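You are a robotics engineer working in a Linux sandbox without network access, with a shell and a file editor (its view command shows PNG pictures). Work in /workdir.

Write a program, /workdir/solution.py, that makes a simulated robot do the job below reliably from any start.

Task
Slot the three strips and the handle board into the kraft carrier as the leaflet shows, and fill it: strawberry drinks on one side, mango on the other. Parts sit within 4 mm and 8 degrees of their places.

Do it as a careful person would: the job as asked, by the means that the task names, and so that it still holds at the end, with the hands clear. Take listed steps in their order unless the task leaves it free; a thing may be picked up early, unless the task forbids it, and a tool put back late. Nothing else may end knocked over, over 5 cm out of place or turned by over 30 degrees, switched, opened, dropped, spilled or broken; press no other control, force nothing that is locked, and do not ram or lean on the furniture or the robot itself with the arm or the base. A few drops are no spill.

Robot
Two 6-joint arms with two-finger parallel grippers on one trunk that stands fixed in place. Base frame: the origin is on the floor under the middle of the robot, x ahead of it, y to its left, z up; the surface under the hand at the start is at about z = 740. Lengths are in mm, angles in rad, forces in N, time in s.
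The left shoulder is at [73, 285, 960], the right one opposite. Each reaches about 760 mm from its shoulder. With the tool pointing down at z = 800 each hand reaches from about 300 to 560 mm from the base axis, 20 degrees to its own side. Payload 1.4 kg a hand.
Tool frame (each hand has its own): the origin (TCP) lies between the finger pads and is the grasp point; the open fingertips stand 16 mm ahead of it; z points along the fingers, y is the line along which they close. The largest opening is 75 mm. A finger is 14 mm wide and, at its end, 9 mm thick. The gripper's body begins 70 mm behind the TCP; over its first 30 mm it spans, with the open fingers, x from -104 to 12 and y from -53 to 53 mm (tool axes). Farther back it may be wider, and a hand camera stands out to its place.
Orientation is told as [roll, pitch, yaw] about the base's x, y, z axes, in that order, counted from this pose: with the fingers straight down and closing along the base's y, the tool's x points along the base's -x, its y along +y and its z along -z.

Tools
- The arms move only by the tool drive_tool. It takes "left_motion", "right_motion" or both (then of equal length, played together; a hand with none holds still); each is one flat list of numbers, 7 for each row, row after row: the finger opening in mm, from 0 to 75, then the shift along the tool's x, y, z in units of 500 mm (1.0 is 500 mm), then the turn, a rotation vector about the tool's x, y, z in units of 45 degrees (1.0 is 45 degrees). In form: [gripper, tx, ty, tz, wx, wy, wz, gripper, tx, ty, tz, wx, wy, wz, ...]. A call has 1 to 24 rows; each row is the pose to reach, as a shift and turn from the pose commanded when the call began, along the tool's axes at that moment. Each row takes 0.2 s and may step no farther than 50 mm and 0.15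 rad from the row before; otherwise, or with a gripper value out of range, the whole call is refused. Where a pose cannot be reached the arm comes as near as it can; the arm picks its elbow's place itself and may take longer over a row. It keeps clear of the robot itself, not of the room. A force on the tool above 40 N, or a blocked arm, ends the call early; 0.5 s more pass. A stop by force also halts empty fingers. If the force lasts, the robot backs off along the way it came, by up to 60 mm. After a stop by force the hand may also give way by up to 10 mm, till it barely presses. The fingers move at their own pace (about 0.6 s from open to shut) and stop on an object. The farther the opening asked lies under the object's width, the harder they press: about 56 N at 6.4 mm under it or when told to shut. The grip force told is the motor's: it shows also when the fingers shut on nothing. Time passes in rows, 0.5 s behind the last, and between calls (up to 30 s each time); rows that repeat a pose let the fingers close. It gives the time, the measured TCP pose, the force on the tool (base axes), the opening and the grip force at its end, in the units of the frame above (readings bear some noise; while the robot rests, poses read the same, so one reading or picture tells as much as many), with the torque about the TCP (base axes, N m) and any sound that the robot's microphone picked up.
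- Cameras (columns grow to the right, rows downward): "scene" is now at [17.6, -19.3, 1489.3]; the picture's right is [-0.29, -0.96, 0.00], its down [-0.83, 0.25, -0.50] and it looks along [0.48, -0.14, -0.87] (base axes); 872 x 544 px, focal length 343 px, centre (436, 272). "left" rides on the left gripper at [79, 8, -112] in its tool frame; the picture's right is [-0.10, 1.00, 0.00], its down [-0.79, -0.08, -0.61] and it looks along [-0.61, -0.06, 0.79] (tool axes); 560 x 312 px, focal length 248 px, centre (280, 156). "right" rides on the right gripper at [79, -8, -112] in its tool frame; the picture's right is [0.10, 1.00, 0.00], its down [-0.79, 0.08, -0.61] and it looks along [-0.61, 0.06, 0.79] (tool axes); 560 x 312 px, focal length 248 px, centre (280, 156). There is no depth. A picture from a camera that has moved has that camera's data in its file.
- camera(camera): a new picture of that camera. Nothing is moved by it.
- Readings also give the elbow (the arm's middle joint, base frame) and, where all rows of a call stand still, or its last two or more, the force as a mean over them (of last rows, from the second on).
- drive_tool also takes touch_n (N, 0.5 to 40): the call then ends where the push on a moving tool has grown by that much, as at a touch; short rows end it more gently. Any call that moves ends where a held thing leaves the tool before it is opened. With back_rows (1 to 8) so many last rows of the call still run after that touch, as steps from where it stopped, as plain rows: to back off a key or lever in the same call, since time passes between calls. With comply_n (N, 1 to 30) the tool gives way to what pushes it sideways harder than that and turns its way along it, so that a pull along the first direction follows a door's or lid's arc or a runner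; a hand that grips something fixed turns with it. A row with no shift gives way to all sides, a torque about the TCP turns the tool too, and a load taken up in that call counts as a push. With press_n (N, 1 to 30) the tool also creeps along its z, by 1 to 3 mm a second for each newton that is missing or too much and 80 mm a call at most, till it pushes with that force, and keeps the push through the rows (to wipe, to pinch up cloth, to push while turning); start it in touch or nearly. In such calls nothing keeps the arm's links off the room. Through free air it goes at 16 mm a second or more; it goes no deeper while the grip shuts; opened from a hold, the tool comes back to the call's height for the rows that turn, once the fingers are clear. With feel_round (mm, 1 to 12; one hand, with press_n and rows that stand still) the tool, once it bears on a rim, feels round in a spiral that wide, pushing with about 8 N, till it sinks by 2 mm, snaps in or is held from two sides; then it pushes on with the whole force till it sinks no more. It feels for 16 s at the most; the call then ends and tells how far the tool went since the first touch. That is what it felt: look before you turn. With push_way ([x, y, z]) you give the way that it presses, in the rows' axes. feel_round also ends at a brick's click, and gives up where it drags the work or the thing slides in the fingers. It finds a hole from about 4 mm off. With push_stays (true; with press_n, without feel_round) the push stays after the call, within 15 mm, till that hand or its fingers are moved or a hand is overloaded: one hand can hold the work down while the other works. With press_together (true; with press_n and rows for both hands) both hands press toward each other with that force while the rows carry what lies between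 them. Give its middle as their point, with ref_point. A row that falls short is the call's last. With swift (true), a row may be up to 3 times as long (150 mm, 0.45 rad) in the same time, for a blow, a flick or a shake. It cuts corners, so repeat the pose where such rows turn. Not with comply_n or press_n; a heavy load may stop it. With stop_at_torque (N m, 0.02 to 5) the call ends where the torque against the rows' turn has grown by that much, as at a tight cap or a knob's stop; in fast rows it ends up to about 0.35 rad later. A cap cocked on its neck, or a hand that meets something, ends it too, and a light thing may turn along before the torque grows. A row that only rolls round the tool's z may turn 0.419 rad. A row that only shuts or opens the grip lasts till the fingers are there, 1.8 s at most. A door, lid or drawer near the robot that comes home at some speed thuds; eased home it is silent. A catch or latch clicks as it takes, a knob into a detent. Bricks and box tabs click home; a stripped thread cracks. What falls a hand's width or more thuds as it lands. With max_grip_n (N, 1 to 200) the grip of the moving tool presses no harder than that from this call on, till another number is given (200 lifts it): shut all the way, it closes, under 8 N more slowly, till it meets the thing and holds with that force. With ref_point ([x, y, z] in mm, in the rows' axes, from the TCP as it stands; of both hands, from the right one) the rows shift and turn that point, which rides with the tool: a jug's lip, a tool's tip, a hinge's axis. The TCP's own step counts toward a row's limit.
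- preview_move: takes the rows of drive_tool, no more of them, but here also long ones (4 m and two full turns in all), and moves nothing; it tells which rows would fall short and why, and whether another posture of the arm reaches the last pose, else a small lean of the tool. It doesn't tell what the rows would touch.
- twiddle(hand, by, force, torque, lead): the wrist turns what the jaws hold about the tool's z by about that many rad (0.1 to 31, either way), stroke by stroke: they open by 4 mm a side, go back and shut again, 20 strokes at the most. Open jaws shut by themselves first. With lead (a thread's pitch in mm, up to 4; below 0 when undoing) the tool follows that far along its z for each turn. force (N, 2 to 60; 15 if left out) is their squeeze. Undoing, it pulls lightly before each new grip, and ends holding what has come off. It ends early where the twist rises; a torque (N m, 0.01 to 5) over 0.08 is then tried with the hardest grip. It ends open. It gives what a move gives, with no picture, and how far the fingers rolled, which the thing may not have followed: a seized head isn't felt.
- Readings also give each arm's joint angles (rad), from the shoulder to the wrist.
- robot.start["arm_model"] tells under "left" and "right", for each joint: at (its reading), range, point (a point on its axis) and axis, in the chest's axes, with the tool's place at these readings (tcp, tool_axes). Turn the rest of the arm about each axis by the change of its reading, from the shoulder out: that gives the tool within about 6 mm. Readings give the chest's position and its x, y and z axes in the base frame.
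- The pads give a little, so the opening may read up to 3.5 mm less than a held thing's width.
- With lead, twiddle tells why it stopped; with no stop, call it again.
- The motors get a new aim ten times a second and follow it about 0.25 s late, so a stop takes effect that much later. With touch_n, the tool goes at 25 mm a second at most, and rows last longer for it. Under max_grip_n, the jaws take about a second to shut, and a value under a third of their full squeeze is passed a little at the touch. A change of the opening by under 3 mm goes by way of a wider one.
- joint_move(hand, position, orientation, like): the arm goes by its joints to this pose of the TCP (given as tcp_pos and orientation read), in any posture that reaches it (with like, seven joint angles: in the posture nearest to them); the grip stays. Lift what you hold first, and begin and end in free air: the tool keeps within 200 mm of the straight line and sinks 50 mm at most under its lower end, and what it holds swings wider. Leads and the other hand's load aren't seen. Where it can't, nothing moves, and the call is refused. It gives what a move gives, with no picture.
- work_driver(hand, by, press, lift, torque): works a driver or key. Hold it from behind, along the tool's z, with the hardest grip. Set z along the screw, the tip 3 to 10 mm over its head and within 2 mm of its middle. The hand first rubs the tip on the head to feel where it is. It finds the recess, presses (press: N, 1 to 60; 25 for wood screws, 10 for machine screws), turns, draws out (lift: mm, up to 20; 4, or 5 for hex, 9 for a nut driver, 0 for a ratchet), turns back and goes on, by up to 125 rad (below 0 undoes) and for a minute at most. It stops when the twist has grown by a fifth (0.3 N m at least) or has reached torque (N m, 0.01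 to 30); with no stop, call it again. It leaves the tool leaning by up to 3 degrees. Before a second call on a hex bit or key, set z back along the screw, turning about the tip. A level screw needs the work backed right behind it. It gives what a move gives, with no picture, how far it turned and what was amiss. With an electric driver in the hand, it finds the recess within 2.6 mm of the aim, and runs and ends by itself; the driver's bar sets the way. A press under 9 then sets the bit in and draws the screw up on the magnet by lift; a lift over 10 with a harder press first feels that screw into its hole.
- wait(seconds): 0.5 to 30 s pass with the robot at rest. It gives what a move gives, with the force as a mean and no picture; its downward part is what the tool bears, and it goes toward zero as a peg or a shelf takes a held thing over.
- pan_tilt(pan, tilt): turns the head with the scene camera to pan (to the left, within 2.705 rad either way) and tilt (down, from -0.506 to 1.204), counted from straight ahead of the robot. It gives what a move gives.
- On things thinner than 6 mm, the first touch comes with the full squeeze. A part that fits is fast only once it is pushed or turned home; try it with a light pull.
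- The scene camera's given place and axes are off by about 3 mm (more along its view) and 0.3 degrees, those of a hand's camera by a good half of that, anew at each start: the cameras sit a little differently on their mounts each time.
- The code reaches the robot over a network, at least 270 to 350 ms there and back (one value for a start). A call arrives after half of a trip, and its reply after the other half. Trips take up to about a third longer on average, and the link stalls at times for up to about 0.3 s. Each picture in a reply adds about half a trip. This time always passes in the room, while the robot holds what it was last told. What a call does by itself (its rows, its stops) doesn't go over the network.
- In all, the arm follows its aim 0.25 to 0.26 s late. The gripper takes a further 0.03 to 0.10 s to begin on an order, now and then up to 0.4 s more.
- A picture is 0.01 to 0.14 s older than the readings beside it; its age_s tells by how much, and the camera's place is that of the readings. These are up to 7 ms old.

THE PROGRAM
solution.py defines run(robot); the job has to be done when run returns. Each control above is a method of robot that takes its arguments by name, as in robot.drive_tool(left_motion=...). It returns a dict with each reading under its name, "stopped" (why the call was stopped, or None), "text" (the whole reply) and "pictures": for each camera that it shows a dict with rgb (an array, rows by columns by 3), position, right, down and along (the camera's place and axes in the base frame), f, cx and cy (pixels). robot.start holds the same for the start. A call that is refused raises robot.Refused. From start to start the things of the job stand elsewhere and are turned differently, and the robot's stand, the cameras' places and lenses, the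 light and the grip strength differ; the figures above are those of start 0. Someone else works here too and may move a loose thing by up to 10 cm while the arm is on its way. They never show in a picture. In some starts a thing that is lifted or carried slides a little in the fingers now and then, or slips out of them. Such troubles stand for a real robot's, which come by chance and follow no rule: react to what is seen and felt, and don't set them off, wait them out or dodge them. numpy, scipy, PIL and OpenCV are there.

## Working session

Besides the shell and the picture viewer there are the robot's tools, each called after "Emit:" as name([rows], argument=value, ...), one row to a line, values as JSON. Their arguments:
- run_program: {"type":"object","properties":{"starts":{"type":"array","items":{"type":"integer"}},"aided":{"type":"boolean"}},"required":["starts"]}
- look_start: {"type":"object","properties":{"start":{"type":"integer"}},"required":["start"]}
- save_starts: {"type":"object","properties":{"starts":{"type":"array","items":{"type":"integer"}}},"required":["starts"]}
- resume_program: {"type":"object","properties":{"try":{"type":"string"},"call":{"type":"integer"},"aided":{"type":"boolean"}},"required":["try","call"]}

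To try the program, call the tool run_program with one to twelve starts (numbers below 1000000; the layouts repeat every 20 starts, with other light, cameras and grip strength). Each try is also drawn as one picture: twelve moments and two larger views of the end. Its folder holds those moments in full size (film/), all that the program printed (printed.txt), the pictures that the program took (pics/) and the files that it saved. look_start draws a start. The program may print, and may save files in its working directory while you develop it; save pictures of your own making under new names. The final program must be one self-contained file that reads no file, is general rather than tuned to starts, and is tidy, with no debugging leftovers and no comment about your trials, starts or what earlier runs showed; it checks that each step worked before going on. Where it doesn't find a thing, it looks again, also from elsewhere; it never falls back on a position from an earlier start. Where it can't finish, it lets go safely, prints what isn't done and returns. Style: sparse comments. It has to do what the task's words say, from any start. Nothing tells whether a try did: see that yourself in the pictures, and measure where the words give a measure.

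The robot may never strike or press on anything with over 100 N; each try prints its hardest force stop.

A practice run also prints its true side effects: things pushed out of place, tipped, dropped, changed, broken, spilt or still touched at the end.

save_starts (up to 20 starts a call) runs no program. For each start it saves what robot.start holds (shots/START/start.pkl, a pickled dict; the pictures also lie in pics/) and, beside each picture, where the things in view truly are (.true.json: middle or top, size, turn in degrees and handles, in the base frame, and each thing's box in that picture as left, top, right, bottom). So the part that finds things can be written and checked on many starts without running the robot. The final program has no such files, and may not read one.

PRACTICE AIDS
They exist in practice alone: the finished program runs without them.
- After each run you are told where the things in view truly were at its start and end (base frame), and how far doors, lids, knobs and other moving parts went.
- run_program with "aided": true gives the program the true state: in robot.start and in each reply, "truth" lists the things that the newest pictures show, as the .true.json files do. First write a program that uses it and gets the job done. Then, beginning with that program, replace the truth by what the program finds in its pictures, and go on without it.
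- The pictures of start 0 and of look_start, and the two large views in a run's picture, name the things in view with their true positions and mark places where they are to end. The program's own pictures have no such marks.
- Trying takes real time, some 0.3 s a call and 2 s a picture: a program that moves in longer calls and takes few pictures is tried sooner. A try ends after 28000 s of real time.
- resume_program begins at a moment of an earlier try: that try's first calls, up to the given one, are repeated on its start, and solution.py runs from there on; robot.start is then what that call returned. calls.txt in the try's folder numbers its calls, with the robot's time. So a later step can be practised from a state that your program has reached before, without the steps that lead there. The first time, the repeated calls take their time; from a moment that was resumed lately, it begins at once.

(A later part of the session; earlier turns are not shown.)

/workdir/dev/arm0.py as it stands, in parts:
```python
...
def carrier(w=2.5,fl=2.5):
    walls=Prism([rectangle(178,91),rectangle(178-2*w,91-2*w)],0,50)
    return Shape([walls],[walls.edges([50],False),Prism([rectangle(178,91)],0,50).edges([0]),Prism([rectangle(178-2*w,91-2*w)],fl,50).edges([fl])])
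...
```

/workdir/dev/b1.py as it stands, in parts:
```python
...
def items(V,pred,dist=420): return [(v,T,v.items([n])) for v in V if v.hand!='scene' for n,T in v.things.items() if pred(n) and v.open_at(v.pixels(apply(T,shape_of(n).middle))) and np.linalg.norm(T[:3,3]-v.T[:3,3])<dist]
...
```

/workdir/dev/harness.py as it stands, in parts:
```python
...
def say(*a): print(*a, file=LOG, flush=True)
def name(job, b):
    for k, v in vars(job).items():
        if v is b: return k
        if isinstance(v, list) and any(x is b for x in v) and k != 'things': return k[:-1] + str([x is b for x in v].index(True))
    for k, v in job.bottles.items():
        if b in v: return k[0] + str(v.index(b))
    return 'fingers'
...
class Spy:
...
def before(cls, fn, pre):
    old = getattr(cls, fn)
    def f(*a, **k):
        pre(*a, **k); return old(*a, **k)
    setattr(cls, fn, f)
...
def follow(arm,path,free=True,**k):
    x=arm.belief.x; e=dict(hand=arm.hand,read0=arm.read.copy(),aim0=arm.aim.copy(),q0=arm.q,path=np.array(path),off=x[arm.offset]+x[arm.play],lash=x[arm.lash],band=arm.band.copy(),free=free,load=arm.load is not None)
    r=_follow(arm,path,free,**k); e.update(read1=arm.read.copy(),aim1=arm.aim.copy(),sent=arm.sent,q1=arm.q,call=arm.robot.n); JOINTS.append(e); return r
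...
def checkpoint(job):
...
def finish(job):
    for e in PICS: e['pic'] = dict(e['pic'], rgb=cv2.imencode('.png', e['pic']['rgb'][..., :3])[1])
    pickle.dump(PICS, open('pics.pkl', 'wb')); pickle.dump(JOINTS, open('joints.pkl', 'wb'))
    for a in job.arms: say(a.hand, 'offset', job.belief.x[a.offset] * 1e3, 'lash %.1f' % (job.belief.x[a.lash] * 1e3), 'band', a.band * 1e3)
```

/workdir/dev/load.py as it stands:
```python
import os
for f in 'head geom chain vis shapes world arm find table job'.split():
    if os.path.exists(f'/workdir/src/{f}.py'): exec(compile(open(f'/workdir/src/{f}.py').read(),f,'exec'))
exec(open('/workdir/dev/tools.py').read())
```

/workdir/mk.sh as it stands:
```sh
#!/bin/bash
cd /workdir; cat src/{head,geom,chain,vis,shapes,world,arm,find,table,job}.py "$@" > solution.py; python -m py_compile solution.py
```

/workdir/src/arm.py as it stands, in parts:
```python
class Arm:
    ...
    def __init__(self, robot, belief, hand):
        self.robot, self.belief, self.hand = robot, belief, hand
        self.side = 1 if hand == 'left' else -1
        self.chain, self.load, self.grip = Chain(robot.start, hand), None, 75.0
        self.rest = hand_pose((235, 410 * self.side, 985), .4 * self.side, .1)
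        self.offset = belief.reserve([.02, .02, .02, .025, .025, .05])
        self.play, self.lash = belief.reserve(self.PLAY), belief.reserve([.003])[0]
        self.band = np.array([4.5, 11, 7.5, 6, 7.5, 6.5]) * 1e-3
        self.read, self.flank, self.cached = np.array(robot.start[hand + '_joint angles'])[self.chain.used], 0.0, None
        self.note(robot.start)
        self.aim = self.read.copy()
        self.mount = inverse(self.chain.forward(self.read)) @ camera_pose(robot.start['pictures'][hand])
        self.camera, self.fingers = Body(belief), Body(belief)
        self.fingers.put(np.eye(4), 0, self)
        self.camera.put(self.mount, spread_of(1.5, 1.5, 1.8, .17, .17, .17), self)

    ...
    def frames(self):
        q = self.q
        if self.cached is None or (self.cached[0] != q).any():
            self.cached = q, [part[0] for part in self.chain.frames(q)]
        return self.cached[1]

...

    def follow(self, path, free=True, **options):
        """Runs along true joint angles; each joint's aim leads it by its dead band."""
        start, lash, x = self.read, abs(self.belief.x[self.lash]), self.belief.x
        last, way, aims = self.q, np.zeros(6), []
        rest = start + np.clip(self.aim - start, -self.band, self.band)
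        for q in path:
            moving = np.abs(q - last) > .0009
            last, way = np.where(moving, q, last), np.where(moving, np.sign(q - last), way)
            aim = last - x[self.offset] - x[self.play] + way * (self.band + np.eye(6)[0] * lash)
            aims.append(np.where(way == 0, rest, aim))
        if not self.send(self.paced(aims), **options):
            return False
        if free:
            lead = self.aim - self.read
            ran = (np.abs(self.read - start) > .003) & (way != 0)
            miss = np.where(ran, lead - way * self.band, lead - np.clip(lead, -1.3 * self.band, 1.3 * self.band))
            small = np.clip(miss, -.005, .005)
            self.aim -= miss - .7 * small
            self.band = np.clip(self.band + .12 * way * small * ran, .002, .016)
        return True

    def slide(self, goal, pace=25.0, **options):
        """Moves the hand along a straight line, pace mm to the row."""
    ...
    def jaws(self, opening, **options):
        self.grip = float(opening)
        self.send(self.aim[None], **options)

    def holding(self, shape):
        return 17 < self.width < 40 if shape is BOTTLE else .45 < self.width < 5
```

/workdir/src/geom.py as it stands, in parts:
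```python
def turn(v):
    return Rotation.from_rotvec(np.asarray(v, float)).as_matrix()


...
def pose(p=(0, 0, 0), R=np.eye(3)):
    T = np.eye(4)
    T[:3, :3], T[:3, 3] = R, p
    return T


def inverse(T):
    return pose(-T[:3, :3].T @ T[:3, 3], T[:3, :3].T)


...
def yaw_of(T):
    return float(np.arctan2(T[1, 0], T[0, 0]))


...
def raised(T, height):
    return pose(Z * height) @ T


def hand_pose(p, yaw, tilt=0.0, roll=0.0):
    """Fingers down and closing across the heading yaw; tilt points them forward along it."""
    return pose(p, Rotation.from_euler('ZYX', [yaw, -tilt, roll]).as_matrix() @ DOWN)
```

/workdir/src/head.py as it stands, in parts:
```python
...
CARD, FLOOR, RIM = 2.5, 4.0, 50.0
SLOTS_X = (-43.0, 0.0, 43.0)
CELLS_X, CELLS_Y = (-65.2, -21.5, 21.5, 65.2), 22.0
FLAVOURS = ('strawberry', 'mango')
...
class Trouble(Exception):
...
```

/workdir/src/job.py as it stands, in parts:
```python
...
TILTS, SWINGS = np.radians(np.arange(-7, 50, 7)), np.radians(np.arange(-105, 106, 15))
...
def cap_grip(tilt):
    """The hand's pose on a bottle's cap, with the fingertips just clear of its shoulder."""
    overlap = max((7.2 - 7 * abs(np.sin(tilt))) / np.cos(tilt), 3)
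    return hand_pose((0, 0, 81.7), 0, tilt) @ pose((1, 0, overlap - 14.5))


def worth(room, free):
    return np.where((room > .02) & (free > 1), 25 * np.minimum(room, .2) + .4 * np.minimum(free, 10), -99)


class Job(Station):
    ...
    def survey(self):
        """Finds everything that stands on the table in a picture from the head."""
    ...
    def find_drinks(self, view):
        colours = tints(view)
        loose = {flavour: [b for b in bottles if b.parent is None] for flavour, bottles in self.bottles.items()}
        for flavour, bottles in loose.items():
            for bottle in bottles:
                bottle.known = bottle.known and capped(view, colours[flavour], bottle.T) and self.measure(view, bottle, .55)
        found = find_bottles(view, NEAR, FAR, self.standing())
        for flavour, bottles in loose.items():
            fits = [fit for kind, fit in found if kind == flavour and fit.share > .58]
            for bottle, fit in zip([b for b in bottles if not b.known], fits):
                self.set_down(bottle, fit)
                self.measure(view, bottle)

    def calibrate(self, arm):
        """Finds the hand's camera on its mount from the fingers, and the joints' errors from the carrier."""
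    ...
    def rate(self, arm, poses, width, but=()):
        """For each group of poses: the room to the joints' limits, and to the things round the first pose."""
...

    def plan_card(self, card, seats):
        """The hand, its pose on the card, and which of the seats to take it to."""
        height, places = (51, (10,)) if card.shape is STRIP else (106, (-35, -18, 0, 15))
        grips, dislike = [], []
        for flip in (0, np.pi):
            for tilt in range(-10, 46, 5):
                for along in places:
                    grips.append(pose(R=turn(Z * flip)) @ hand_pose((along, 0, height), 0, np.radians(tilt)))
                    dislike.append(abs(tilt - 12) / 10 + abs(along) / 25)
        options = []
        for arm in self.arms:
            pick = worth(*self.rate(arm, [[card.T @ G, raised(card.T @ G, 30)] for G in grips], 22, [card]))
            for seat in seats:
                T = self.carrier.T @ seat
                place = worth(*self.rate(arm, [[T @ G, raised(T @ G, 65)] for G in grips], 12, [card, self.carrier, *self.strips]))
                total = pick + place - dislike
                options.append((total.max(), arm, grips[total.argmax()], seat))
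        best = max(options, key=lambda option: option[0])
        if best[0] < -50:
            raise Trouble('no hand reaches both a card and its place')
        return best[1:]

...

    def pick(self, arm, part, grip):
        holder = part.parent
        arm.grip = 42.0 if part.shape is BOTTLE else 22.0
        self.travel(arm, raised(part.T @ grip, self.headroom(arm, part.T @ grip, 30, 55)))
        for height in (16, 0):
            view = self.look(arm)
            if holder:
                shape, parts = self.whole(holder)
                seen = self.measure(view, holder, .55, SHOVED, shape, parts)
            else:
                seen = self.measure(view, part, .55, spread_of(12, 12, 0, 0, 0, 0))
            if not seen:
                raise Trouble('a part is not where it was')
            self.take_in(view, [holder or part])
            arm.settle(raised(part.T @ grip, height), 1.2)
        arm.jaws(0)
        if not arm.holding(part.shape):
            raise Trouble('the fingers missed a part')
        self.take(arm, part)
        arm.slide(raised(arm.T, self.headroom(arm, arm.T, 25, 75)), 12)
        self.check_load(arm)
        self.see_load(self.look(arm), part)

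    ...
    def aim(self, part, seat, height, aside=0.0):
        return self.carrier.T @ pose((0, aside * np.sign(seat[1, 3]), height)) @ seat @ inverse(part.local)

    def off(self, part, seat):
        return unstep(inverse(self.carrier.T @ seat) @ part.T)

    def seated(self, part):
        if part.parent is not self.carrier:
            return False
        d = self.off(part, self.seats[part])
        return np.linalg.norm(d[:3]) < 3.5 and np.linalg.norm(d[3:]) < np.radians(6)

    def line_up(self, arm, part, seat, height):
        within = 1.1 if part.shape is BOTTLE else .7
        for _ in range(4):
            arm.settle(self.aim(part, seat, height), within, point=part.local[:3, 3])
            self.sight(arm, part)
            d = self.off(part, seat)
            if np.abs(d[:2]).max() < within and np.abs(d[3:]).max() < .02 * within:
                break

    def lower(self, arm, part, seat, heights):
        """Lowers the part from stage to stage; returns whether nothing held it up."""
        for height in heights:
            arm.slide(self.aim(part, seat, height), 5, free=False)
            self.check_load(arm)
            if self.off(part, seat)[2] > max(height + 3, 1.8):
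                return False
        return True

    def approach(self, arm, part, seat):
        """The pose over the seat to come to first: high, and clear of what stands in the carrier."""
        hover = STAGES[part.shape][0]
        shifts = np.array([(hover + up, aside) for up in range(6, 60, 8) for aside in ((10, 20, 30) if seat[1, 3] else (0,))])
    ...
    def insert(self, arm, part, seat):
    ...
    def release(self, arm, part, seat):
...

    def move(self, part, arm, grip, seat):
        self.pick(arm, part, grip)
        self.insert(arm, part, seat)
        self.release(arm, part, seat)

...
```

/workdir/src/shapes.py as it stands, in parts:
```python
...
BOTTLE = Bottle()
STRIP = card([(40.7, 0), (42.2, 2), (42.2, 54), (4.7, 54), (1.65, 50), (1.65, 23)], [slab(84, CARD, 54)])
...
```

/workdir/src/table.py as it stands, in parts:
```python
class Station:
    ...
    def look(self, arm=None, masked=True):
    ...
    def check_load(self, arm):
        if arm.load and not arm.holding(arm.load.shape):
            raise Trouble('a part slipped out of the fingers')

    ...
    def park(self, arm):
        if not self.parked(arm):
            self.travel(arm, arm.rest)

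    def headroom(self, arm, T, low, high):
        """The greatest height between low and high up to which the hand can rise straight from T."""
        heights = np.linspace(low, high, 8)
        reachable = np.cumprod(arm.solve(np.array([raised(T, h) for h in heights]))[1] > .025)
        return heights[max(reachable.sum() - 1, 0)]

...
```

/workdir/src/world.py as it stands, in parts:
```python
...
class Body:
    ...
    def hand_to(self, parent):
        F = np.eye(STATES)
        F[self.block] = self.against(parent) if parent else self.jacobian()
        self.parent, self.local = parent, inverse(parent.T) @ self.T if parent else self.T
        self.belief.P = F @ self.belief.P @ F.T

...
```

```bash
cd /workdir; python - <<'E'
s=open('src/arm.py').read()
s=s.replace("        self.band = np.array([4.5, 11, 7.5, 6, 7.5, 6.5]) * 1e-3\n","        self.friction = np.ones(6)\n")
s=s.replace('''        start, lash, x = self.read, abs(self.belief.x[self.lash]), self.belief.x
        last, way, aims = self.q, np.zeros(6), []
        rest = start + np.clip(self.aim - start, -self.band, self.band)
''','''        start, lash, x = self.read, abs(self.belief.x[self.lash]), self.belief.x
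        last, way, aims, band = self.q, np.zeros(6), [], self.band(path[-1])
        rest = start + np.clip(self.aim - start, -band, band)
''')
s=s.replace("way * (self.band + np.eye(6)[0] * lash)","way * (band + np.eye(6)[0] * lash)")
s=s.replace("miss = np.where(ran, lead - way * self.band, lead - np.clip(lead, -1.3 * self.band, 1.3 * self.band))","miss = np.where(ran, lead - way * band, lead - np.clip(lead, -1.3 * band, 1.3 * band))")
s=s.replace("            self.band = np.clip(self.band + .12 * way * small * ran, .002, .016)\n","            self.friction = np.clip(self.friction + .06 * way * small * ran / band, .7, 1.5)\n")
s=s.replace('''    def follow(self''','''    def band(self, q):
        """How far each joint stays behind its aim; the shoulder's friction grows with the arm's reach."""
        T, points, _ = self.chain.frames(q)
        reach = np.linalg.norm((T[0, :3, 3] - 130 * T[0, :3, 2] - points[0, 1])[:2])
        return self.friction * np.array([4, .039 * max(reach, 170), 7.3, 5, 7.5, 7.5]) * 1e-3

    def follow(self''')
open('src/arm.py','w').write(s)

s=open('src/job.py').read()
a=s.index("    def plan_card("); b=s.index("    def pick(")
s=s[:a]+'''    def open_seats(self, part):
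        """Where the part may go, in the carrier's frame."""
        if part is self.board:
            return [pose(Z * FLOOR, turn(Z * a)) for a in (0, np.pi)]
        if part.shape is STRIP:
            return [pose((SLOTS_X[self.strips.index(part)], 0, FLOOR), turn(Z * a)) for a in (np.pi / 2, -np.pi / 2)]
        if self.near_side is None:
            self.near_side = -1 if self.carrier.T[0, 1] > 0 else 1
        side = self.near_side * (1 if part in self.bottles[FLAVOURS[0]] else -1)
        taken = [b.local[:2, 3] for bottles in self.bottles.values() for b in bottles if self.seated(b)]
        return [pose((x, side * CELLS_Y, FLOOR)) for x in CELLS_X
                if all(np.linalg.norm(p - (x, side * CELLS_Y)) > 15 for p in taken)]

    def rate_seats(self, arm, part, seats, grips):
        """How good each seat is with each grip."""
        poses = np.array([self.carrier.T @ seat @ G for seat in seats for G in grips])
        width, but = (34, [part]) if part.shape is BOTTLE else (12, [part, self.carrier, *self.strips])
        return worth(*self.rate(arm, np.stack([poses, raised(poses, 68)], 1), width, but)).reshape(len(seats), -1)

    def plan_card(self, card):
        """The hand for the card, and its pose on it."""
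        height, places = (51, (10,)) if card.shape is STRIP else (106, (-35, -18, 0, 15))
        grips, dislike = [], []
        for flip in (0, np.pi):
            for tilt in range(-10, 46, 5):
                for along in places:
                    grips.append(pose(R=turn(Z * flip)) @ hand_pose((along, 0, height), 0, np.radians(tilt)))
                    dislike.append(abs(tilt - 12) / 10 + abs(along) / 25)
        options = []
        for arm in self.arms:
            pick = worth(*self.rate(arm, [[card.T @ G, raised(card.T @ G, 30)] for G in grips], 22, [card]))
            total = pick + self.rate_seats(arm, card, self.open_seats(card), grips).max(0) - dislike
            options.append((total.max(), arm, grips[total.argmax()]))
        best = max(options, key=lambda option: option[0])
        if best[0] < -50:
            raise Trouble('no hand reaches both a card and its place')
        return best[1:]

    def cap_grips(self, T, rise, width, but):
        """For each hand and tilt, how good the best heading is for holding a bottle at T, and that grip."""
        worths, best = [], []
        for arm in self.arms:
            bearing = np.arctan2(*(T[:3, 3] - arm.chain.points[0])[1::-1]) - yaw_of(T)
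            grips = np.array([[pose(R=turn(Z * (bearing + a))) @ cap_grip(tilt) for a in SWINGS] for tilt in TILTS])
            poses = T @ grips.reshape(-1, 4, 4)
            value = worth(*self.rate(arm, np.stack([poses, raised(poses, rise)], 1), width, but))
            value = value.reshape(len(TILTS), -1) - .5 * np.abs(SWINGS) - np.abs(TILTS - .25)[:, None] * 2
            worths.append(value.max(1))
            best.append(grips[np.arange(len(TILTS)), value.argmax(1)])
        return np.concatenate(worths), np.concatenate(best)

    def plan_bottle(self, flavour):
        """The next bottle of this flavour, the hand for it, and the hand's pose on it."""
        bottles = [b for b in self.bottles[flavour] if b.known and not self.seated(b)]
        if not bottles:
            raise Trouble(f'a {flavour} drink is not to be seen')
        cells = self.open_seats(bottles[0])
        picks = [self.cap_grips(b.T, 50, 42, [b]) for b in bottles]
        places = [self.cap_grips(self.carrier.T @ cell, 70, 34, bottles)[0] for cell in cells]
        total = np.array([[pick[0] + place for place in places] for pick in picks])
        i, j = max(zip(*linear_sum_assignment(-total.max(2))), key=lambda pair: total[pair].max())
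        k = total[i, j].argmax()
        if total[i, j, k] < -50:
            raise Trouble('no hand reaches both a bottle and its place')
        self.seats[bottles[i]] = cells[j]
        return bottles[i], self.arms[k // len(TILTS)], picks[i][1][k]

    def plan_seat(self, arm):
        """The seat for what the hand holds, as it now sits in the fingers."""
        part, seats, dislike = arm.load, self.open_seats(arm.load), 0
        if part.shape is BOTTLE:
            hand = inverse(part.local)
            bearing = np.arctan2(*(self.carrier.T[:3, 3] - arm.chain.points[0])[1::-1])
            ahead, swings = bearing - yaw_of(self.carrier.T) - np.arctan2(-hand[0, 1], hand[1, 1]), np.radians(np.arange(-110, 111, 5))
            dislike = np.ravel([.5 * np.abs(swings) + 20 * (np.linalg.norm(cell[:3, 3] - self.seats[part][:3, 3]) > 1) for cell in seats])
            seats = [cell @ pose(R=turn(Z * (ahead + a))) for cell in seats for a in swings]
        value = self.rate_seats(arm, part, seats, [inverse(part.local)])[:, 0] - dislike
        if value.max() < -50:
            raise Trouble('the hand does not reach the place for its part')
        return seats[value.argmax()]

'''+s[b:]
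s=s.replace('''        for height in heights:
            arm.slide(self.aim(part, seat, height), 5, free=False)
            self.check_load(arm)
            if self.off(part, seat)[2] > max(height + 3, 1.8):
                return False
        return True
''','''        for height in heights:
            for _ in range(2):
                arm.slide(self.aim(part, seat, height), 5, free=False)
                self.check_load(arm)
                if self.off(part, seat)[2] < max(height + 3, 1.8):
                    break
            else:
                return False
        return True
''')
s=s.replace("within = 1.1 if part.shape is BOTTLE else .7","within = 1.4 if part.shape is BOTTLE else .9")
a=s.index("    def move(")
s=s[:a]+'''    def advance(self):
        """Does the next step of the job; returns False when none is left."""
        for arm in self.arms:
            if arm.load:
                part, seat = arm.load, self.plan_seat(arm)
                self.insert(arm, part, seat)
                self.release(arm, part, seat)
                return True
        for card in (*self.strips, self.board):
            if not self.seated(card):
                self.pick(card, *self.plan_card(card))
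                return True
        for flavour, bottles in self.bottles.items():
            if not all(map(self.seated, bottles)):
                self.pick(*self.plan_bottle(flavour))
                return True
        return False

    def withdraw(self, arm):
        """Takes the hand straight up out of whatever it was doing."""
        if arm.load and not arm.holding(arm.load.shape):
            arm.load.hand_to(None)
            arm.load.known, arm.load = False, None
        if not arm.load and arm.grip == 0:
            arm.jaws(arm.width + 12)
        if arm.T[2, 3] < self.CLUTTER + 60:
            arm.slide(raised(arm.T, self.headroom(arm, arm.T, 10, 70)), 12, free=False)
'''
s=s.replace("def pick(self, arm, part, grip):","def pick(self, part, arm, grip):")
s=s.replace("loose = {flavour: [b for b in bottles if b.parent is None]","loose = {flavour: [b for b in bottles if b.parent is None]")
open('src/job.py','w').write(s)
s=open('dev/harness.py').read()
s=s.replace("band=arm.band.copy()","band=arm.band(path[-1])").replace("'band', a.band * 1e3","'friction', a.friction * 10")
open('dev/harness.py','w').write(s)
E
cat > dev/e9.py <<'E'
before(Job,'advance',lambda j: checkpoint(j))
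before(Job,'pick',lambda j,p,a,G: say('==== PICK',name(j,p),a.hand,p.T[:3,3]))
before(Job,'insert',lambda j,a,p,seat: say('==== INSERT',name(j,p),a.hand,seat[:3,3]))
def run(robot):
    job=Job(Spy(robot))
    try:
        for n in range(5):
            try:
                for arm in job.arms: job.withdraw(arm)
                job.survey()
                if any(not b.known for b in job.strips+[job.board]): break
                for arm in job.arms[::-1]:
                    if arm not in job.calibrated: job.calibrate(arm)
                while job.advance(): pass
                for arm in job.arms: job.park(arm)
                job.look(); print('done'); break
            except Trouble as e:
                print('TROUBLE',job.robot.n,e); say('TROUBLE',e); job.look()
    finally: finish(job)
E
./mk.sh dev/harness.py dev/e9.py
```

```text
(no output)
```

Emit:
run_program(starts=[0,2,3,4,5,6], aided=true)

```text
start 0: the program ran to its end; ended at 323 s after 155 calls; force stops 0; side effects: drinks handle is still touched; picture: runs/013_start0/film.png
truly, at the start (base frame, mm): kraft drinks carrier middle [392.0, -45.0, 765.0], turned -90.0 degrees; cross strip middle [370.0, 135.0, 771.0], turned -90.0 degrees; cross strip middle [415.0, 135.0, 771.0], turned -90.0 degrees; cross strip middle [460.0, 135.0, 771.0], turned -90.0 degrees; handle board middle [537.0, 80.0, 798.0], turned -90.0 degrees; strawberry drink middle [362.0, -185.0, 782.0], turned -90.0 degrees; strawberry drink middle [417.0, -306.0, 782.0], turned -98.0 degrees; strawberry drink middle [498.0, -317.0, 782.0], turned -32.0 degrees; strawberry drink middle [524.0, -184.0, 782.0], turned 15.0 degrees; mango drink middle [380.0, -246.0, 782.0], turned 85.0 degrees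; mango drink middle [511.0, -61.0, 782.0], turned -149.0 degrees; mango drink middle [483.0, -249.0, 782.0], turned -146.0 degrees; mango drink middle [433.0, -182.0, 782.0], turned -93.0 degrees; double-sided tape roll middle [395.0, -425.0, 752.0], turned -90.0 degrees; narrow hub middle [515.0, -450.0, 793.0], turned -90.0 degrees; tape dispenser middle [424.0, -590.0, 785.0], turned -90.0 degrees
truly, at the end (base frame, mm): kraft drinks carrier middle [395.0, -46.0, 765.0], turned -90.0 degrees; cross strip middle [394.0, -3.0, 771.0], turned 0.0 degrees; cross strip middle [395.0, -46.0, 771.0], turned 0.0 degrees; cross strip middle [396.0, -90.0, 771.0], turned 0.0 degrees; handle board middle [395.0, -45.0, 908.0], turned -89.0 degrees; strawberry drink middle [362.0, -185.0, 782.0], turned -90.0 degrees; strawberry drink middle [417.0, -306.0, 782.0], turned -98.0 degrees; strawberry drink middle [498.0, -317.0, 782.0], turned -32.0 degrees; strawberry drink middle [524.0, -184.0, 782.0], turned 15.0 degrees; mango drink middle [380.0, -246.0, 782.0], turned 85.0 degrees; mango drink middle [511.0, -61.0, 782.0], turned -149.0 degrees; mango drink middle [483.0, -249.0, 782.0], turned -146.0 degrees; mango drink middle [433.0, -182.0, 782.0], turned -93.0 degrees; double-sided tape roll middle [395.0, -425.0, 752.0], turned -90.0 degrees; leaflet middle [665.0, -59.0, 873.0], turned -90.0 degrees; tape dispenser middle [424.0, -590.0, 785.0], turned -90.0 degrees
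truly, parts that move: light switch rocker turns from -7 (shut) to 7 (open) degrees: 7 at the start, 7 to 7 on the way, 7 at the end
TROUBLE 125 the carrier is not where it was
TROUBLE 133 the carrier is not where it was
TROUBLE 140 the carrier is not where it was
TROUBLE 147 the carrier is not where it was
TROUBLE 154 the carrier is not where it was

start 2: the program ran to its end; ended at 276 s after 138 calls; force stops 0; side effects: drinks strawberry3 is still touched; picture: runs/013_start2/film.png
truly, at the start (base frame, mm): kraft drinks carrier middle [423.0, 74.0, 765.0], turned -87.0 degrees; cross strip middle [370.0, 235.0, 771.0], turned -90.0 degrees; cross strip middle [415.0, 235.0, 771.0], turned -90.0 degrees; cross strip middle [460.0, 235.0, 771.0], turned -90.0 degrees; handle board middle [537.0, 180.0, 798.0], turned -90.0 degrees; strawberry drink middle [421.0, -86.0, 782.0], turned 165.0 degrees; strawberry drink middle [577.0, -206.0, 782.0], turned -144.0 degrees; strawberry drink middle [365.0, -221.0, 782.0], turned -1.0 degrees; strawberry drink middle [520.0, -39.0, 782.0], turned -92.0 degrees; mango drink middle [368.0, -154.0, 782.0], turned -79.0 degrees; mango drink middle [311.0, 73.0, 782.0], turned -21.0 degrees; mango drink middle [490.0, -178.0, 782.0], turned -30.0 degrees; mango drink middle [483.0, -109.0, 782.0], turned -90.0 degrees; tape dispenser middle [424.0, -490.0, 785.0], turned -90.0 degrees; double-sided tape roll middle [395.0, -325.0, 752.0], turned -90.0 degrees; kraft tape roll middle [395.0, -655.0, 758.0], turned -90.0 degrees
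truly, at the end (base frame, mm): kraft drinks carrier middle [421.0, 73.0, 765.0], turned -86.0 degrees; cross strip middle [418.0, 117.0, 771.0], turned 4.0 degrees; cross strip middle [421.0, 74.0, 771.0], turned 4.0 degrees; cross strip middle [424.0, 30.0, 771.0], turned 4.0 degrees; handle board middle [421.0, 74.0, 798.0], turned -86.0 degrees; strawberry drink middle [421.0, -86.0, 782.0], turned 165.0 degrees; strawberry drink middle [577.0, -206.0, 782.0], turned -144.0 degrees; strawberry drink middle [235.0, -407.0, 934.0], turned -38.0 degrees; strawberry drink middle [520.0, -39.0, 782.0], turned -92.0 degrees; mango drink middle [368.0, -154.0, 782.0], turned -79.0 degrees; mango drink middle [311.0, 73.0, 782.0], turned -21.0 degrees; mango drink middle [490.0, -178.0, 782.0], turned -30.0 degrees; mango drink middle [483.0, -109.0, 782.0], turned -90.0 degrees; double-sided tape roll middle [395.0, -325.0, 752.0], turned -90.0 degrees; tape dispenser middle [424.0, -490.0, 785.0], turned -90.0 degrees; narrow hub middle [515.0, -350.0, 793.0], turned -90.0 degrees
TROUBLE 126 the hand does not reach the place for its part
TROUBLE 131 the hand does not reach the place for its part
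TROUBLE 133 the hand does not reach the place for its part
TROUBLE 135 the hand does not reach the place for its part
TROUBLE 137 the hand does not reach the place for its part

start 3: the program ran to its end; ended at 303 s after 170 calls; force stops 0; side effects: drinks strawberry1 is still touched; picture: runs/013_start3/film.png
truly, at the start (base frame, mm): kraft drinks carrier middle [306.0, 44.0, 765.0], turned -88.0 degrees; cross strip middle [270.0, 235.0, 771.0], turned -90.0 degrees; cross strip middle [315.0, 235.0, 771.0], turned -90.0 degrees; cross strip middle [360.0, 235.0, 771.0], turned -90.0 degrees; handle board middle [437.0, 180.0, 798.0], turned -90.0 degrees; strawberry drink middle [402.0, 72.0, 782.0], turned 2.0 degrees; strawberry drink middle [369.0, -100.0, 782.0], turned -46.0 degrees; strawberry drink middle [328.0, -213.0, 782.0], turned 42.0 degrees; strawberry drink middle [220.0, -23.0, 782.0], turned 179.0 degrees; mango drink middle [420.0, 0.0, 782.0], turned -53.0 degrees; mango drink middle [255.0, -160.0, 782.0], turned 30.0 degrees; mango drink middle [416.0, -178.0, 782.0], turned 94.0 degrees; mango drink middle [485.0, -199.0, 782.0], turned -148.0 degrees; leaflet middle [568.0, 93.0, 873.0], turned -91.0 degrees; double-sided tape roll middle [295.0, -325.0, 752.0], turned -90.0 degrees; narrow hub middle [415.0, -350.0, 793.0], turned -90.0 degrees
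truly, at the end (base frame, mm): kraft drinks carrier middle [305.0, 45.0, 765.0], turned -88.0 degrees; cross strip middle [304.0, 89.0, 771.0], turned 2.0 degrees; cross strip middle [305.0, 46.0, 771.0], turned 2.0 degrees; cross strip middle [306.0, 2.0, 771.0], turned 2.0 degrees; handle board middle [305.0, 46.0, 798.0], turned -88.0 degrees; strawberry drink middle [222.0, 411.0, 934.0], turned 59.0 degrees; strawberry drink middle [369.0, -100.0, 782.0], turned -46.0 degrees; strawberry drink middle [328.0, -213.0, 782.0], turned 42.0 degrees; strawberry drink middle [220.0, -23.0, 782.0], turned 179.0 degrees; mango drink middle [420.0, 0.0, 782.0], turned -53.0 degrees; mango drink middle [255.0, -160.0, 782.0], turned 30.0 degrees; mango drink middle [416.0, -178.0, 782.0], turned 94.0 degrees; mango drink middle [485.0, -199.0, 782.0], turned -148.0 degrees; tape dispenser middle [324.0, -490.0, 785.0], turned -90.0 degrees; double-sided tape roll middle [295.0, -325.0, 752.0], turned -90.0 degrees; narrow hub middle [415.0, -350.0, 793.0], turned -90.0 degrees
TROUBLE 157 the hand does not reach the place for its part
TROUBLE 163 the hand does not reach the place for its part
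TROUBLE 165 the hand does not reach the place for its part
TROUBLE 167 the hand does not reach the place for its part
TROUBLE 169 the hand does not reach the place for its part

start 4: the program ran to its end; ended at 417 s after 225 calls; force stops 0; side effects: none; picture: runs/013_start4/film.png
truly, at the start (base frame, mm): kraft drinks carrier middle [369.0, -96.0, 765.0], turned -136.0 degrees; cross strip middle [320.0, 85.0, 771.0], turned -90.0 degrees; cross strip middle [365.0, 85.0, 771.0], turned -90.0 degrees; cross strip middle [410.0, 85.0, 771.0], turned -90.0 degrees; handle board middle [487.0, 30.0, 798.0], turned -90.0 degrees; strawberry drink middle [467.0, -395.0, 782.0], turned -66.0 degrees; strawberry drink middle [414.0, -232.0, 782.0], turned -66.0 degrees; strawberry drink middle [389.0, -301.0, 782.0], turned -155.0 degrees; strawberry drink middle [477.0, -247.0, 782.0], turned 176.0 degrees; mango drink middle [300.0, -315.0, 782.0], turned 97.0 degrees; mango drink middle [301.0, -228.0, 782.0], turned -84.0 degrees; mango drink middle [360.0, -375.0, 782.0], turned 16.0 degrees; mango drink middle [476.0, -312.0, 782.0], turned 0.0 degrees; double-sided tape roll middle [345.0, -475.0, 752.0], turned -90.0 degrees; narrow hub middle [465.0, -500.0, 793.0], turned -90.0 degrees; leaflet middle [625.0, -46.0, 873.0], turned -89.0 degrees
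truly, at the end (base frame, mm): kraft drinks carrier middle [373.0, -94.0, 765.0], turned -136.0 degrees; cross strip middle [404.0, -63.0, 771.0], turned -46.0 degrees; cross strip middle [373.0, -94.0, 771.0], turned -46.0 degrees; cross strip middle [342.0, -124.0, 771.0], turned -46.0 degrees; handle board middle [487.0, 30.0, 798.0], turned -90.0 degrees; strawberry drink middle [414.0, -232.0, 782.0], turned -66.0 degrees; strawberry drink middle [389.0, -301.0, 782.0], turned -155.0 degrees; strawberry drink middle [477.0, -247.0, 782.0], turned 176.0 degrees; mango drink middle [300.0, -315.0, 782.0], turned 97.0 degrees; mango drink middle [301.0, -228.0, 782.0], turned -84.0 degrees; mango drink middle [360.0, -375.0, 782.0], turned 16.0 degrees; mango drink middle [476.0, -312.0, 782.0], turned 0.0 degrees; leaflet middle [625.0, -46.0, 873.0], turned -89.0 degrees; light switch rocker middle [720.0, 0.0, 1193.0], turned to 7.0 degrees (shut -7.0, open 7.0)
truly, parts that move: light switch rocker turns from -7 (shut) to 7 (open) degrees: 7 at the start, 7 to 7 on the way, 7 at the end
TROUBLE 145 the carrier is not where it was
TROUBLE 162 the carrier is not where it was
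TROUBLE 213 a part is not where it was
TROUBLE 219 a part is not where it was
TROUBLE 224 a part is not where it was

start 5: the program ran to its end; ended at 330 s after 153 calls; force stops 0; side effects: drinks handle is still touched; picture: runs/013_start5/film.png
truly, at the start (base frame, mm): kraft drinks carrier middle [413.0, -79.0, 765.0], turned -87.0 degrees; cross strip middle [370.0, 85.0, 771.0], turned -90.0 degrees; cross strip middle [415.0, 85.0, 771.0], turned -90.0 degrees; cross strip middle [460.0, 85.0, 771.0], turned -90.0 degrees; handle board middle [537.0, 30.0, 798.0], turned -90.0 degrees; strawberry drink middle [323.0, -170.0, 782.0], turned -68.0 degrees; strawberry drink middle [428.0, -378.0, 782.0], turned 72.0 degrees; strawberry drink middle [431.0, -297.0, 782.0], turned -31.0 degrees; strawberry drink middle [500.0, -259.0, 782.0], turned 124.0 degrees; mango drink middle [347.0, -239.0, 782.0], turned 72.0 degrees; mango drink middle [509.0, -110.0, 782.0], turned 12.0 degrees; mango drink middle [499.0, -173.0, 782.0], turned -97.0 degrees; mango drink middle [502.0, -410.0, 782.0], turned 39.0 degrees; double-sided tape roll middle [395.0, -475.0, 752.0], turned -90.0 degrees; narrow hub middle [515.0, -500.0, 793.0], turned -90.0 degrees; tape dispenser middle [424.0, -640.0, 785.0], turned -90.0 degrees
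truly, at the end (base frame, mm): kraft drinks carrier middle [411.0, -76.0, 765.0], turned -87.0 degrees; cross strip middle [409.0, -33.0, 771.0], turned 3.0 degrees; cross strip middle [412.0, -76.0, 771.0], turned 3.0 degrees; cross strip middle [414.0, -120.0, 771.0], turned 3.0 degrees; handle board middle [411.0, -77.0, 906.0], turned -87.0 degrees; strawberry drink middle [323.0, -170.0, 782.0], turned -68.0 degrees; strawberry drink middle [428.0, -378.0, 782.0], turned 72.0 degrees; strawberry drink middle [431.0, -297.0, 782.0], turned -31.0 degrees; strawberry drink middle [500.0, -259.0, 782.0], turned 124.0 degrees; mango drink middle [347.0, -239.0, 782.0], turned 72.0 degrees; mango drink middle [509.0, -110.0, 782.0], turned 12.0 degrees; mango drink middle [499.0, -173.0, 782.0], turned -97.0 degrees; mango drink middle [502.0, -410.0, 782.0], turned 39.0 degrees; leaflet middle [663.0, -87.0, 873.0], turned -87.0 degrees; double-sided tape roll middle [395.0, -475.0, 752.0], turned -90.0 degrees; narrow hub middle [515.0, -500.0, 793.0], turned -90.0 degrees
TROUBLE 121 the carrier is not where it was
TROUBLE 132 the carrier is not where it was
TROUBLE 140 the carrier is not where it was
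TROUBLE 146 the carrier is not where it was
TROUBLE 152 the carrier is not where it was

start 6: the program ran to its end; ended at 60 s after 22 calls; force stops 0; side effects: none; picture: runs/013_start6/film.png
truly, at the start (base frame, mm): kraft drinks carrier middle [305.0, 50.0, 765.0], turned -90.0 degrees; cross strip middle [270.0, 235.0, 771.0], turned -90.0 degrees; cross strip middle [315.0, 235.0, 771.0], turned -90.0 degrees; cross strip middle [360.0, 235.0, 771.0], turned -90.0 degrees; handle board middle [437.0, 180.0, 798.0], turned -90.0 degrees; strawberry drink middle [406.0, -134.0, 782.0], turned -87.0 degrees; strawberry drink middle [249.0, -84.0, 782.0], turned -17.0 degrees; strawberry drink middle [263.0, -147.0, 782.0], turned 98.0 degrees; strawberry drink middle [396.0, -72.0, 782.0], turned -12.0 degrees; mango drink middle [410.0, 17.0, 782.0], turned -114.0 degrees; mango drink middle [220.0, -3.0, 782.0], turned 98.0 degrees; mango drink middle [333.0, -156.0, 782.0], turned -108.0 degrees; mango drink middle [494.0, -212.0, 782.0], turned -173.0 degrees; double-sided tape roll middle [295.0, -325.0, 752.0], turned -90.0 degrees; narrow hub middle [415.0, -350.0, 793.0], turned -90.0 degrees; leaflet middle [575.0, 50.0, 873.0], turned -90.0 degrees
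truly, at the end (base frame, mm): kraft drinks carrier middle [305.0, 50.0, 765.0], turned -90.0 degrees; cross strip middle [270.0, 233.0, 771.0], turned -89.0 degrees; cross strip middle [315.0, 235.0, 771.0], turned -90.0 degrees; cross strip middle [360.0, 235.0, 771.0], turned -90.0 degrees; handle board middle [437.0, 180.0, 798.0], turned -90.0 degrees; strawberry drink middle [406.0, -134.0, 782.0], turned -87.0 degrees; strawberry drink middle [249.0, -84.0, 782.0], turned -17.0 degrees; strawberry drink middle [263.0, -147.0, 782.0], turned 98.0 degrees; strawberry drink middle [396.0, -72.0, 782.0], turned -12.0 degrees; mango drink middle [410.0, 17.0, 782.0], turned -114.0 degrees; mango drink middle [220.0, -3.0, 782.0], turned 98.0 degrees; mango drink middle [333.0, -156.0, 782.0], turned -108.0 degrees; mango drink middle [494.0, -212.0, 782.0], turned -173.0 degrees; tape dispenser middle [324.0, -490.0, 785.0], turned -90.0 degrees; double-sided tape roll middle [295.0, -325.0, 752.0], turned -90.0 degrees; narrow hub middle [415.0, -350.0, 793.0], turned -90.0 degrees
call 17 stopped: stopped in row 8 (left hand): the held thing left the tool; the commanded pose is now the measured one
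TROUBLE 17 a part slipped out of the fingers
```

```bash
cd /workdir; cat dev/ov.py; grep -n -B14 -A3 -m1 TROUBLE runs/013_start0/trace.txt | cut -c1-170;  grep -n -B10 -A3 -m1 TROUBLE runs/013_start5/trace.txt | cut -c1-170; grep -n -B12 -A3 -m1 TROUBLE runs/013_start4/trace.txt | cut -c1-170; tail -32 runs/013_start6/trace.txt | cut -c1-170
```

```text
exec(open('/workdir/dev/load.py').read())
P=pics(sys.argv[1] if '/' in sys.argv[1] else int(sys.argv[1])); sc=float(sys.argv[2]); ims=[]
for a in sys.argv[3:]:
    v=view_of(P[int(a.rstrip('r'))]); im=overlay(v,[] if a.endswith('r') else v.items(),sc*560/v.size[0] if v.hand=='scene' else sc,1.4,not a.endswith('r')); cv2.putText(im,a,(5,25),0,.8,(255,255,0),2); ims.append(im)
mont(ims,'/workdir/tmp/a.png',2 if len(ims)>1 and sc<2.2 else 1,1)
264-     strip2 ok 0.69/25 [0.09 -0.19 0.20 | -0.0 -0.1 0.0]
265-     board ok 0.76/82 [0.17 0.07 -0.02 | 0.1 -0.0 -0.1]
266-     m3 ok 0.76/38 [0.03 -0.10 0.09 | -0.0 -0.0 -0.0]
267-  slide left [548.2  79.4 850.2] err [-0.4  1.2 -0.1] 0.5° F [0.2, -0.3, 0.6] w 22.1
268-  slide left [548.2  79.4 850.2] err [-0.4  0.5 -0.2] 0.5° F [-4.4, 0.7, -0.3] w 22.1
269-  jaws left 0 -> 1.2
270-  slide left [548.9  78.6 911.7] err [ 1.1 -0.4 -2.6] 0.2° F [-2.3, 1.0, -1.1] w 1.2
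271- look 31 left call 123
272-     board ok 0.77/79 0.78/79 [0.33 0.03 -0.05 | -0.0 -0.1 -0.3]
273-CHECKPOINT 123 time None cpu 31
274-==== INSERT board left [0. 0. 4.]
275- travel left [403.2 -47.6 962.8] yaw -89 tilt 45 miss 3.0
276- look 32 left call 125
277-     carrier FAIL 0.00/0 0.00/0 
278:TROUBLE the carrier is not where it was
279- look 33 scene call 126
280- travel left [235. 410. 985.] yaw 23 tilt 6 miss 2.0
281- travel right [ 235. -410.  985.] yaw -23 tilt 6 miss 1.0
268-  slide left [546.7  32.6 849.9] err [ 2.1 -1.   2.1] 0.9° F [2.8, -0.1, -0.2] w 21.8
269-  jaws left 0 -> 1.4
270-  slide left [546.6  31.6 912.7] err [-1.4  0.9 -3.6] 0.4° F [-1.5, 0.3, -0.3] w 1.4
271- look 30 left call 119
272-     board ok 0.80/85 0.79/85 [0.42 -0.00 0.58 | -0.0 -0.1 -0.1]
273-CHECKPOINT 119 time None cpu 30
274-==== INSERT board left [0. 0. 4.]
275- travel left [418.2 -75.4 963.4] yaw -86 tilt 45 miss 4.7
276- look 31 left call 121
277-     carrier FAIL 0.00/0 0.00/0 
278:TROUBLE the carrier is not where it was
279- look 32 scene call 122
280-  slide right [ 305.5 -267.2  961.9] err [-0.9  0.2 -1.3] 0.2° F [-0.3, -0.9, -0.7] w 75.0
281- travel left [235. 410. 985.] yaw 23 tilt 6 miss 1.0
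283-  slide left [ 366.6 -127.2  842.8] err [-1.6 -0.  -1.6] 0.3° F [-1.9, 2.7, 0.4] w 1.4
284-  slide left [ 366.6 -127.2  842.8] err [-1.1  0.1  2.6] 0.2° F [1.3, -1.9, -1.1] w 1.4
285- look 37 left call 142
286-     carrier ok 0.57/286 0.57/286 [0.05 0.46 0.74 | 0.1 0.0 0.0]
287-     strip2 ok 0.66/56 0.70/54 [0.09 -0.01 0.02 | -0.0 -0.0 0.0]
288-   off [-1.14 -0.13 51.75 | 0.0 0.2 0.0]
289-  slide left [ 366.5 -127.2  832.8] err [ 1.9 -2.   3.4] 0.4° F [0.1, 0.0, 2.4] w 1.4
290-   off [3.05 -0.16 43.36 | -0.1 -0.4 0.1]
291-  slide left [ 366.5 -127.2  832.8] err [ 3.4 -3.3  4.2] 1.2° F [0.4, -1.0, 0.3] w 1.4
292-   off [5.76 -0.03 44.00 | -0.1 -1.2 -0.0]
293- look 38 left call 145
294-     carrier FAIL 0.40/303 0.42/304 
295:TROUBLE the carrier is not where it was
296- look 39 scene call 146
297-  slide left [ 369.8 -130.6  906.7] err [-0.1  0.3 -2. ] 0.2° F [-2.2, 3.1, -0.7] w 1.4
298- travel left [235. 410. 985.] yaw 23 tilt 6 miss 3.3
 look 4 left call 12
     rack ok 0.74/236 0.74/236 [1.28 0.39 -0.21 | 0.1 -0.0 -0.2]
     stand ok 0.92/66 [0.09 -0.16 -0.10 | -0.0 0.0 -0.1]
     strip0 ok 0.71/62 [0.43 0.01 0.08 | 0.0 0.0 0.1]
     strip1 ok 0.82/66 [0.05 -0.00 -0.01 | -0.1 0.0 -0.0]
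     strip2 ok 0.85/77 [-0.00 0.03 -0.04 | 0.0 0.1 0.0]
     board ok 0.72/74 [-0.18 -0.07 -0.19 | -0.1 0.1 -0.0]
  slide left [277.9 219.9 794.8] err [-0.9  0.9  0.2] 0.5° F [0.4, -0.2, 1.2] w 21.6
  slide left [277.9 219.9 794.8] err [-1.4  1.  -0.6] 0.4° F [0.0, 0.3, 0.9] w 21.6
  slide left [277.9 219.9 794.8] err [ 0.7 -0.3 -0. ] 0.6° F [0.0, -0.1, -0.4] w 21.6
  jaws left 0 -> 1.2
   !! 17 stopped in row 8 (left hand): the held thing left the tool; the commanded pose is now the measured one []
  slide left [277.9 219.5 869.8] err [ 1.4 -0.4 -5.4] 0.4° F [-0.4, -0.3, 0.3] w 0.1
TROUBLE a part slipped out of the fingers
 look 5 scene call 18
  jaws left 12.1 -> 12.1
  slide left [279.  219.  933.7] err [-2.   1.2 -3.8] 0.6° F [0.1, -0.7, -1.5] w 12.1
 travel left [235. 410. 985.] yaw 23 tilt 6 miss 2.5
 look 6 scene call 22
     carrier ok 0.79/97 [0.07 -0.15 -0.13 | -0.0 0.0 -0.0]
     rack ok 0.71/63 [0.49 -0.39 -0.07 | 0.0 -0.0 0.0]
     stand ok 0.76/74 [0.16 -0.31 0.07 | 0.0 0.0 0.1]
     s0 ok 0.83/72 [0.00 -0.01 0.04 | -0.0 -0.0 0.0]
     s1 ok 0.83/71 [0.00 -0.01 0.04 | -0.0 -0.0 0.0]
     s2 ok 0.75/50 [0.01 0.05 -0.09 | -0.0 -0.0 0.0]
     s3 ok 0.76/51 [-0.02 -0.01 0.01 | -0.0 -0.0 0.0]
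     m0 ok 0.80/78 [0.06 -0.17 0.08 | 0.0 0.0 0.0]
     m1 ok 0.80/66 [0.03 0.09 -0.01 | -0.0 -0.0 0.0]
     m2 ok 0.82/46 [-0.08 -0.03 0.00 | -0.0 -0.0 0.0]
     m3 ok 0.76/46 [0.01 -0.03 0.05 | -0.0 -0.0 0.0]
left offset [ 15.6   1.8  -6.7 -33.3   3.1  21.3] lash 1.7 friction [11.8  9.9 11.2 11.9 10.   9.4]
right offset [-55.6 -17.   12.9  18.2 -52.   11.4] lash 1.3 friction [ 9.7  9.8 10.6 10.7  9.5 10. ]
```

```bash
cd /workdir; python dev/ov.py runs/013_start4 1.5 37 38 && cp tmp/a.png tmp/b.png; python dev/ov.py runs/013_start0 1.5 31 32; python - <<'E'
import cv2,numpy as np
cv2.imwrite('/workdir/tmp/a.png',np.vstack([cv2.imread('/workdir/tmp/b.png'),cv2.imread('/workdir/tmp/a.png')]))
E
sed -n 255,283p runs/013_start4/trace.txt | cut -c1-150
```

```text
     strip2 ok 0.61/54 0.69/55 [0.25 -0.04 0.04 | -0.0 -0.1 0.1]
  slide left [ 364.6 -128.6  849.2] err [-1.6  1.6  0.3] 0.3° F [1.5, -1.4, 0.5] w 1.4
 travel right [ 255.1 -258.   920.7] yaw -23 tilt 5 miss 1.0
 look 33 right call 126
     carrier ok 0.74/153 0.76/150 [2.84 -1.88 -6.12 | -0.0 -0.6 -0.1]
     strip2 ok 0.74/66 0.76/66 [-1.20 1.15 0.67 | -0.1 0.2 0.1]
  slide left [ 366.8 -127.   842.7] err [-0.6  0.2 -0.8] 0.3° F [-0.4, -0.3, 1.0] w 1.4
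  slide left [ 366.8 -127.   842.7] err [ 0.5 -0.2 -1.2] 0.3° F [1.7, -1.5, -0.5] w 1.4
  slide left [ 366.8 -127.   842.7] err [ 0.9 -1.7  2.9] 0.3° F [-2.5, 4.2, 0.6] w 1.4
 look 34 left call 130
     carrier ok 0.57/285 0.58/286 [0.56 0.59 0.68 | 0.0 -0.1 0.1]
     strip2 ok 0.66/55 0.68/56 [0.10 -0.02 0.03 | 0.0 -0.0 0.0]
   off [1.46 -0.61 52.32 | 0.0 -0.2 -0.4]
  slide left [ 366.7 -127.1  842.7] err [-0.7  0.5 -1.7] 0.3° F [0.1, 0.4, -0.1] w 1.4
  slide left [ 366.7 -127.1  842.7] err [0.3 1.1 0.6] 0.1° F [-1.7, 1.2, -1.8] w 1.4
  slide left [ 366.7 -127.1  842.7] err [ 0.2 -1.7  0.4] 0.5° F [0.1, 0.6, 0.6] w 1.4
 look 35 left call 134
     carrier ok 0.57/290 0.57/288 [0.56 0.48 0.20 | 0.0 -0.0 -0.0]
     strip2 ok 0.64/56 0.67/56 [0.09 -0.01 0.02 | 0.0 -0.0 0.0]
   off [1.43 -1.07 50.30 | -0.0 -0.3 -0.3]
  slide left [ 366.6 -127.1  842.7] err [ 0.3  1.1 -1. ] 0.5° F [0.5, -0.4, -0.2] w 1.4
  slide left [ 366.6 -127.1  842.7] err [0.4 0.2 0.4] 0.5° F [1.1, -2.2, -0.6] w 1.4
  slide left [ 366.6 -127.1  842.7] err [ 0.3  0.8 -1.5] 0.4° F [-3.1, 2.2, -0.2] w 1.4
 look 36 left call 138
     carrier ok 0.58/301 0.58/301 [-1.71 0.19 0.03 | -0.1 -0.0 0.3]
     strip2 ok 0.59/56 0.63/55 [0.07 -0.01 0.01 | -0.0 0.0 0.0]
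   off [-1.31 -1.94 48.77 | -0.3 0.2 -0.1]
  slide left [ 366.6 -127.2  842.8] err [-1.   0.3 -1.1] 0.2° F [-1.1, 1.4, -0.4] w 1.4
  slide left [ 366.6 -127.2  842.8] err [-1.6 -0.  -1.6] 0.3° F [-1.9, 2.7, 0.4] w 1.4
```

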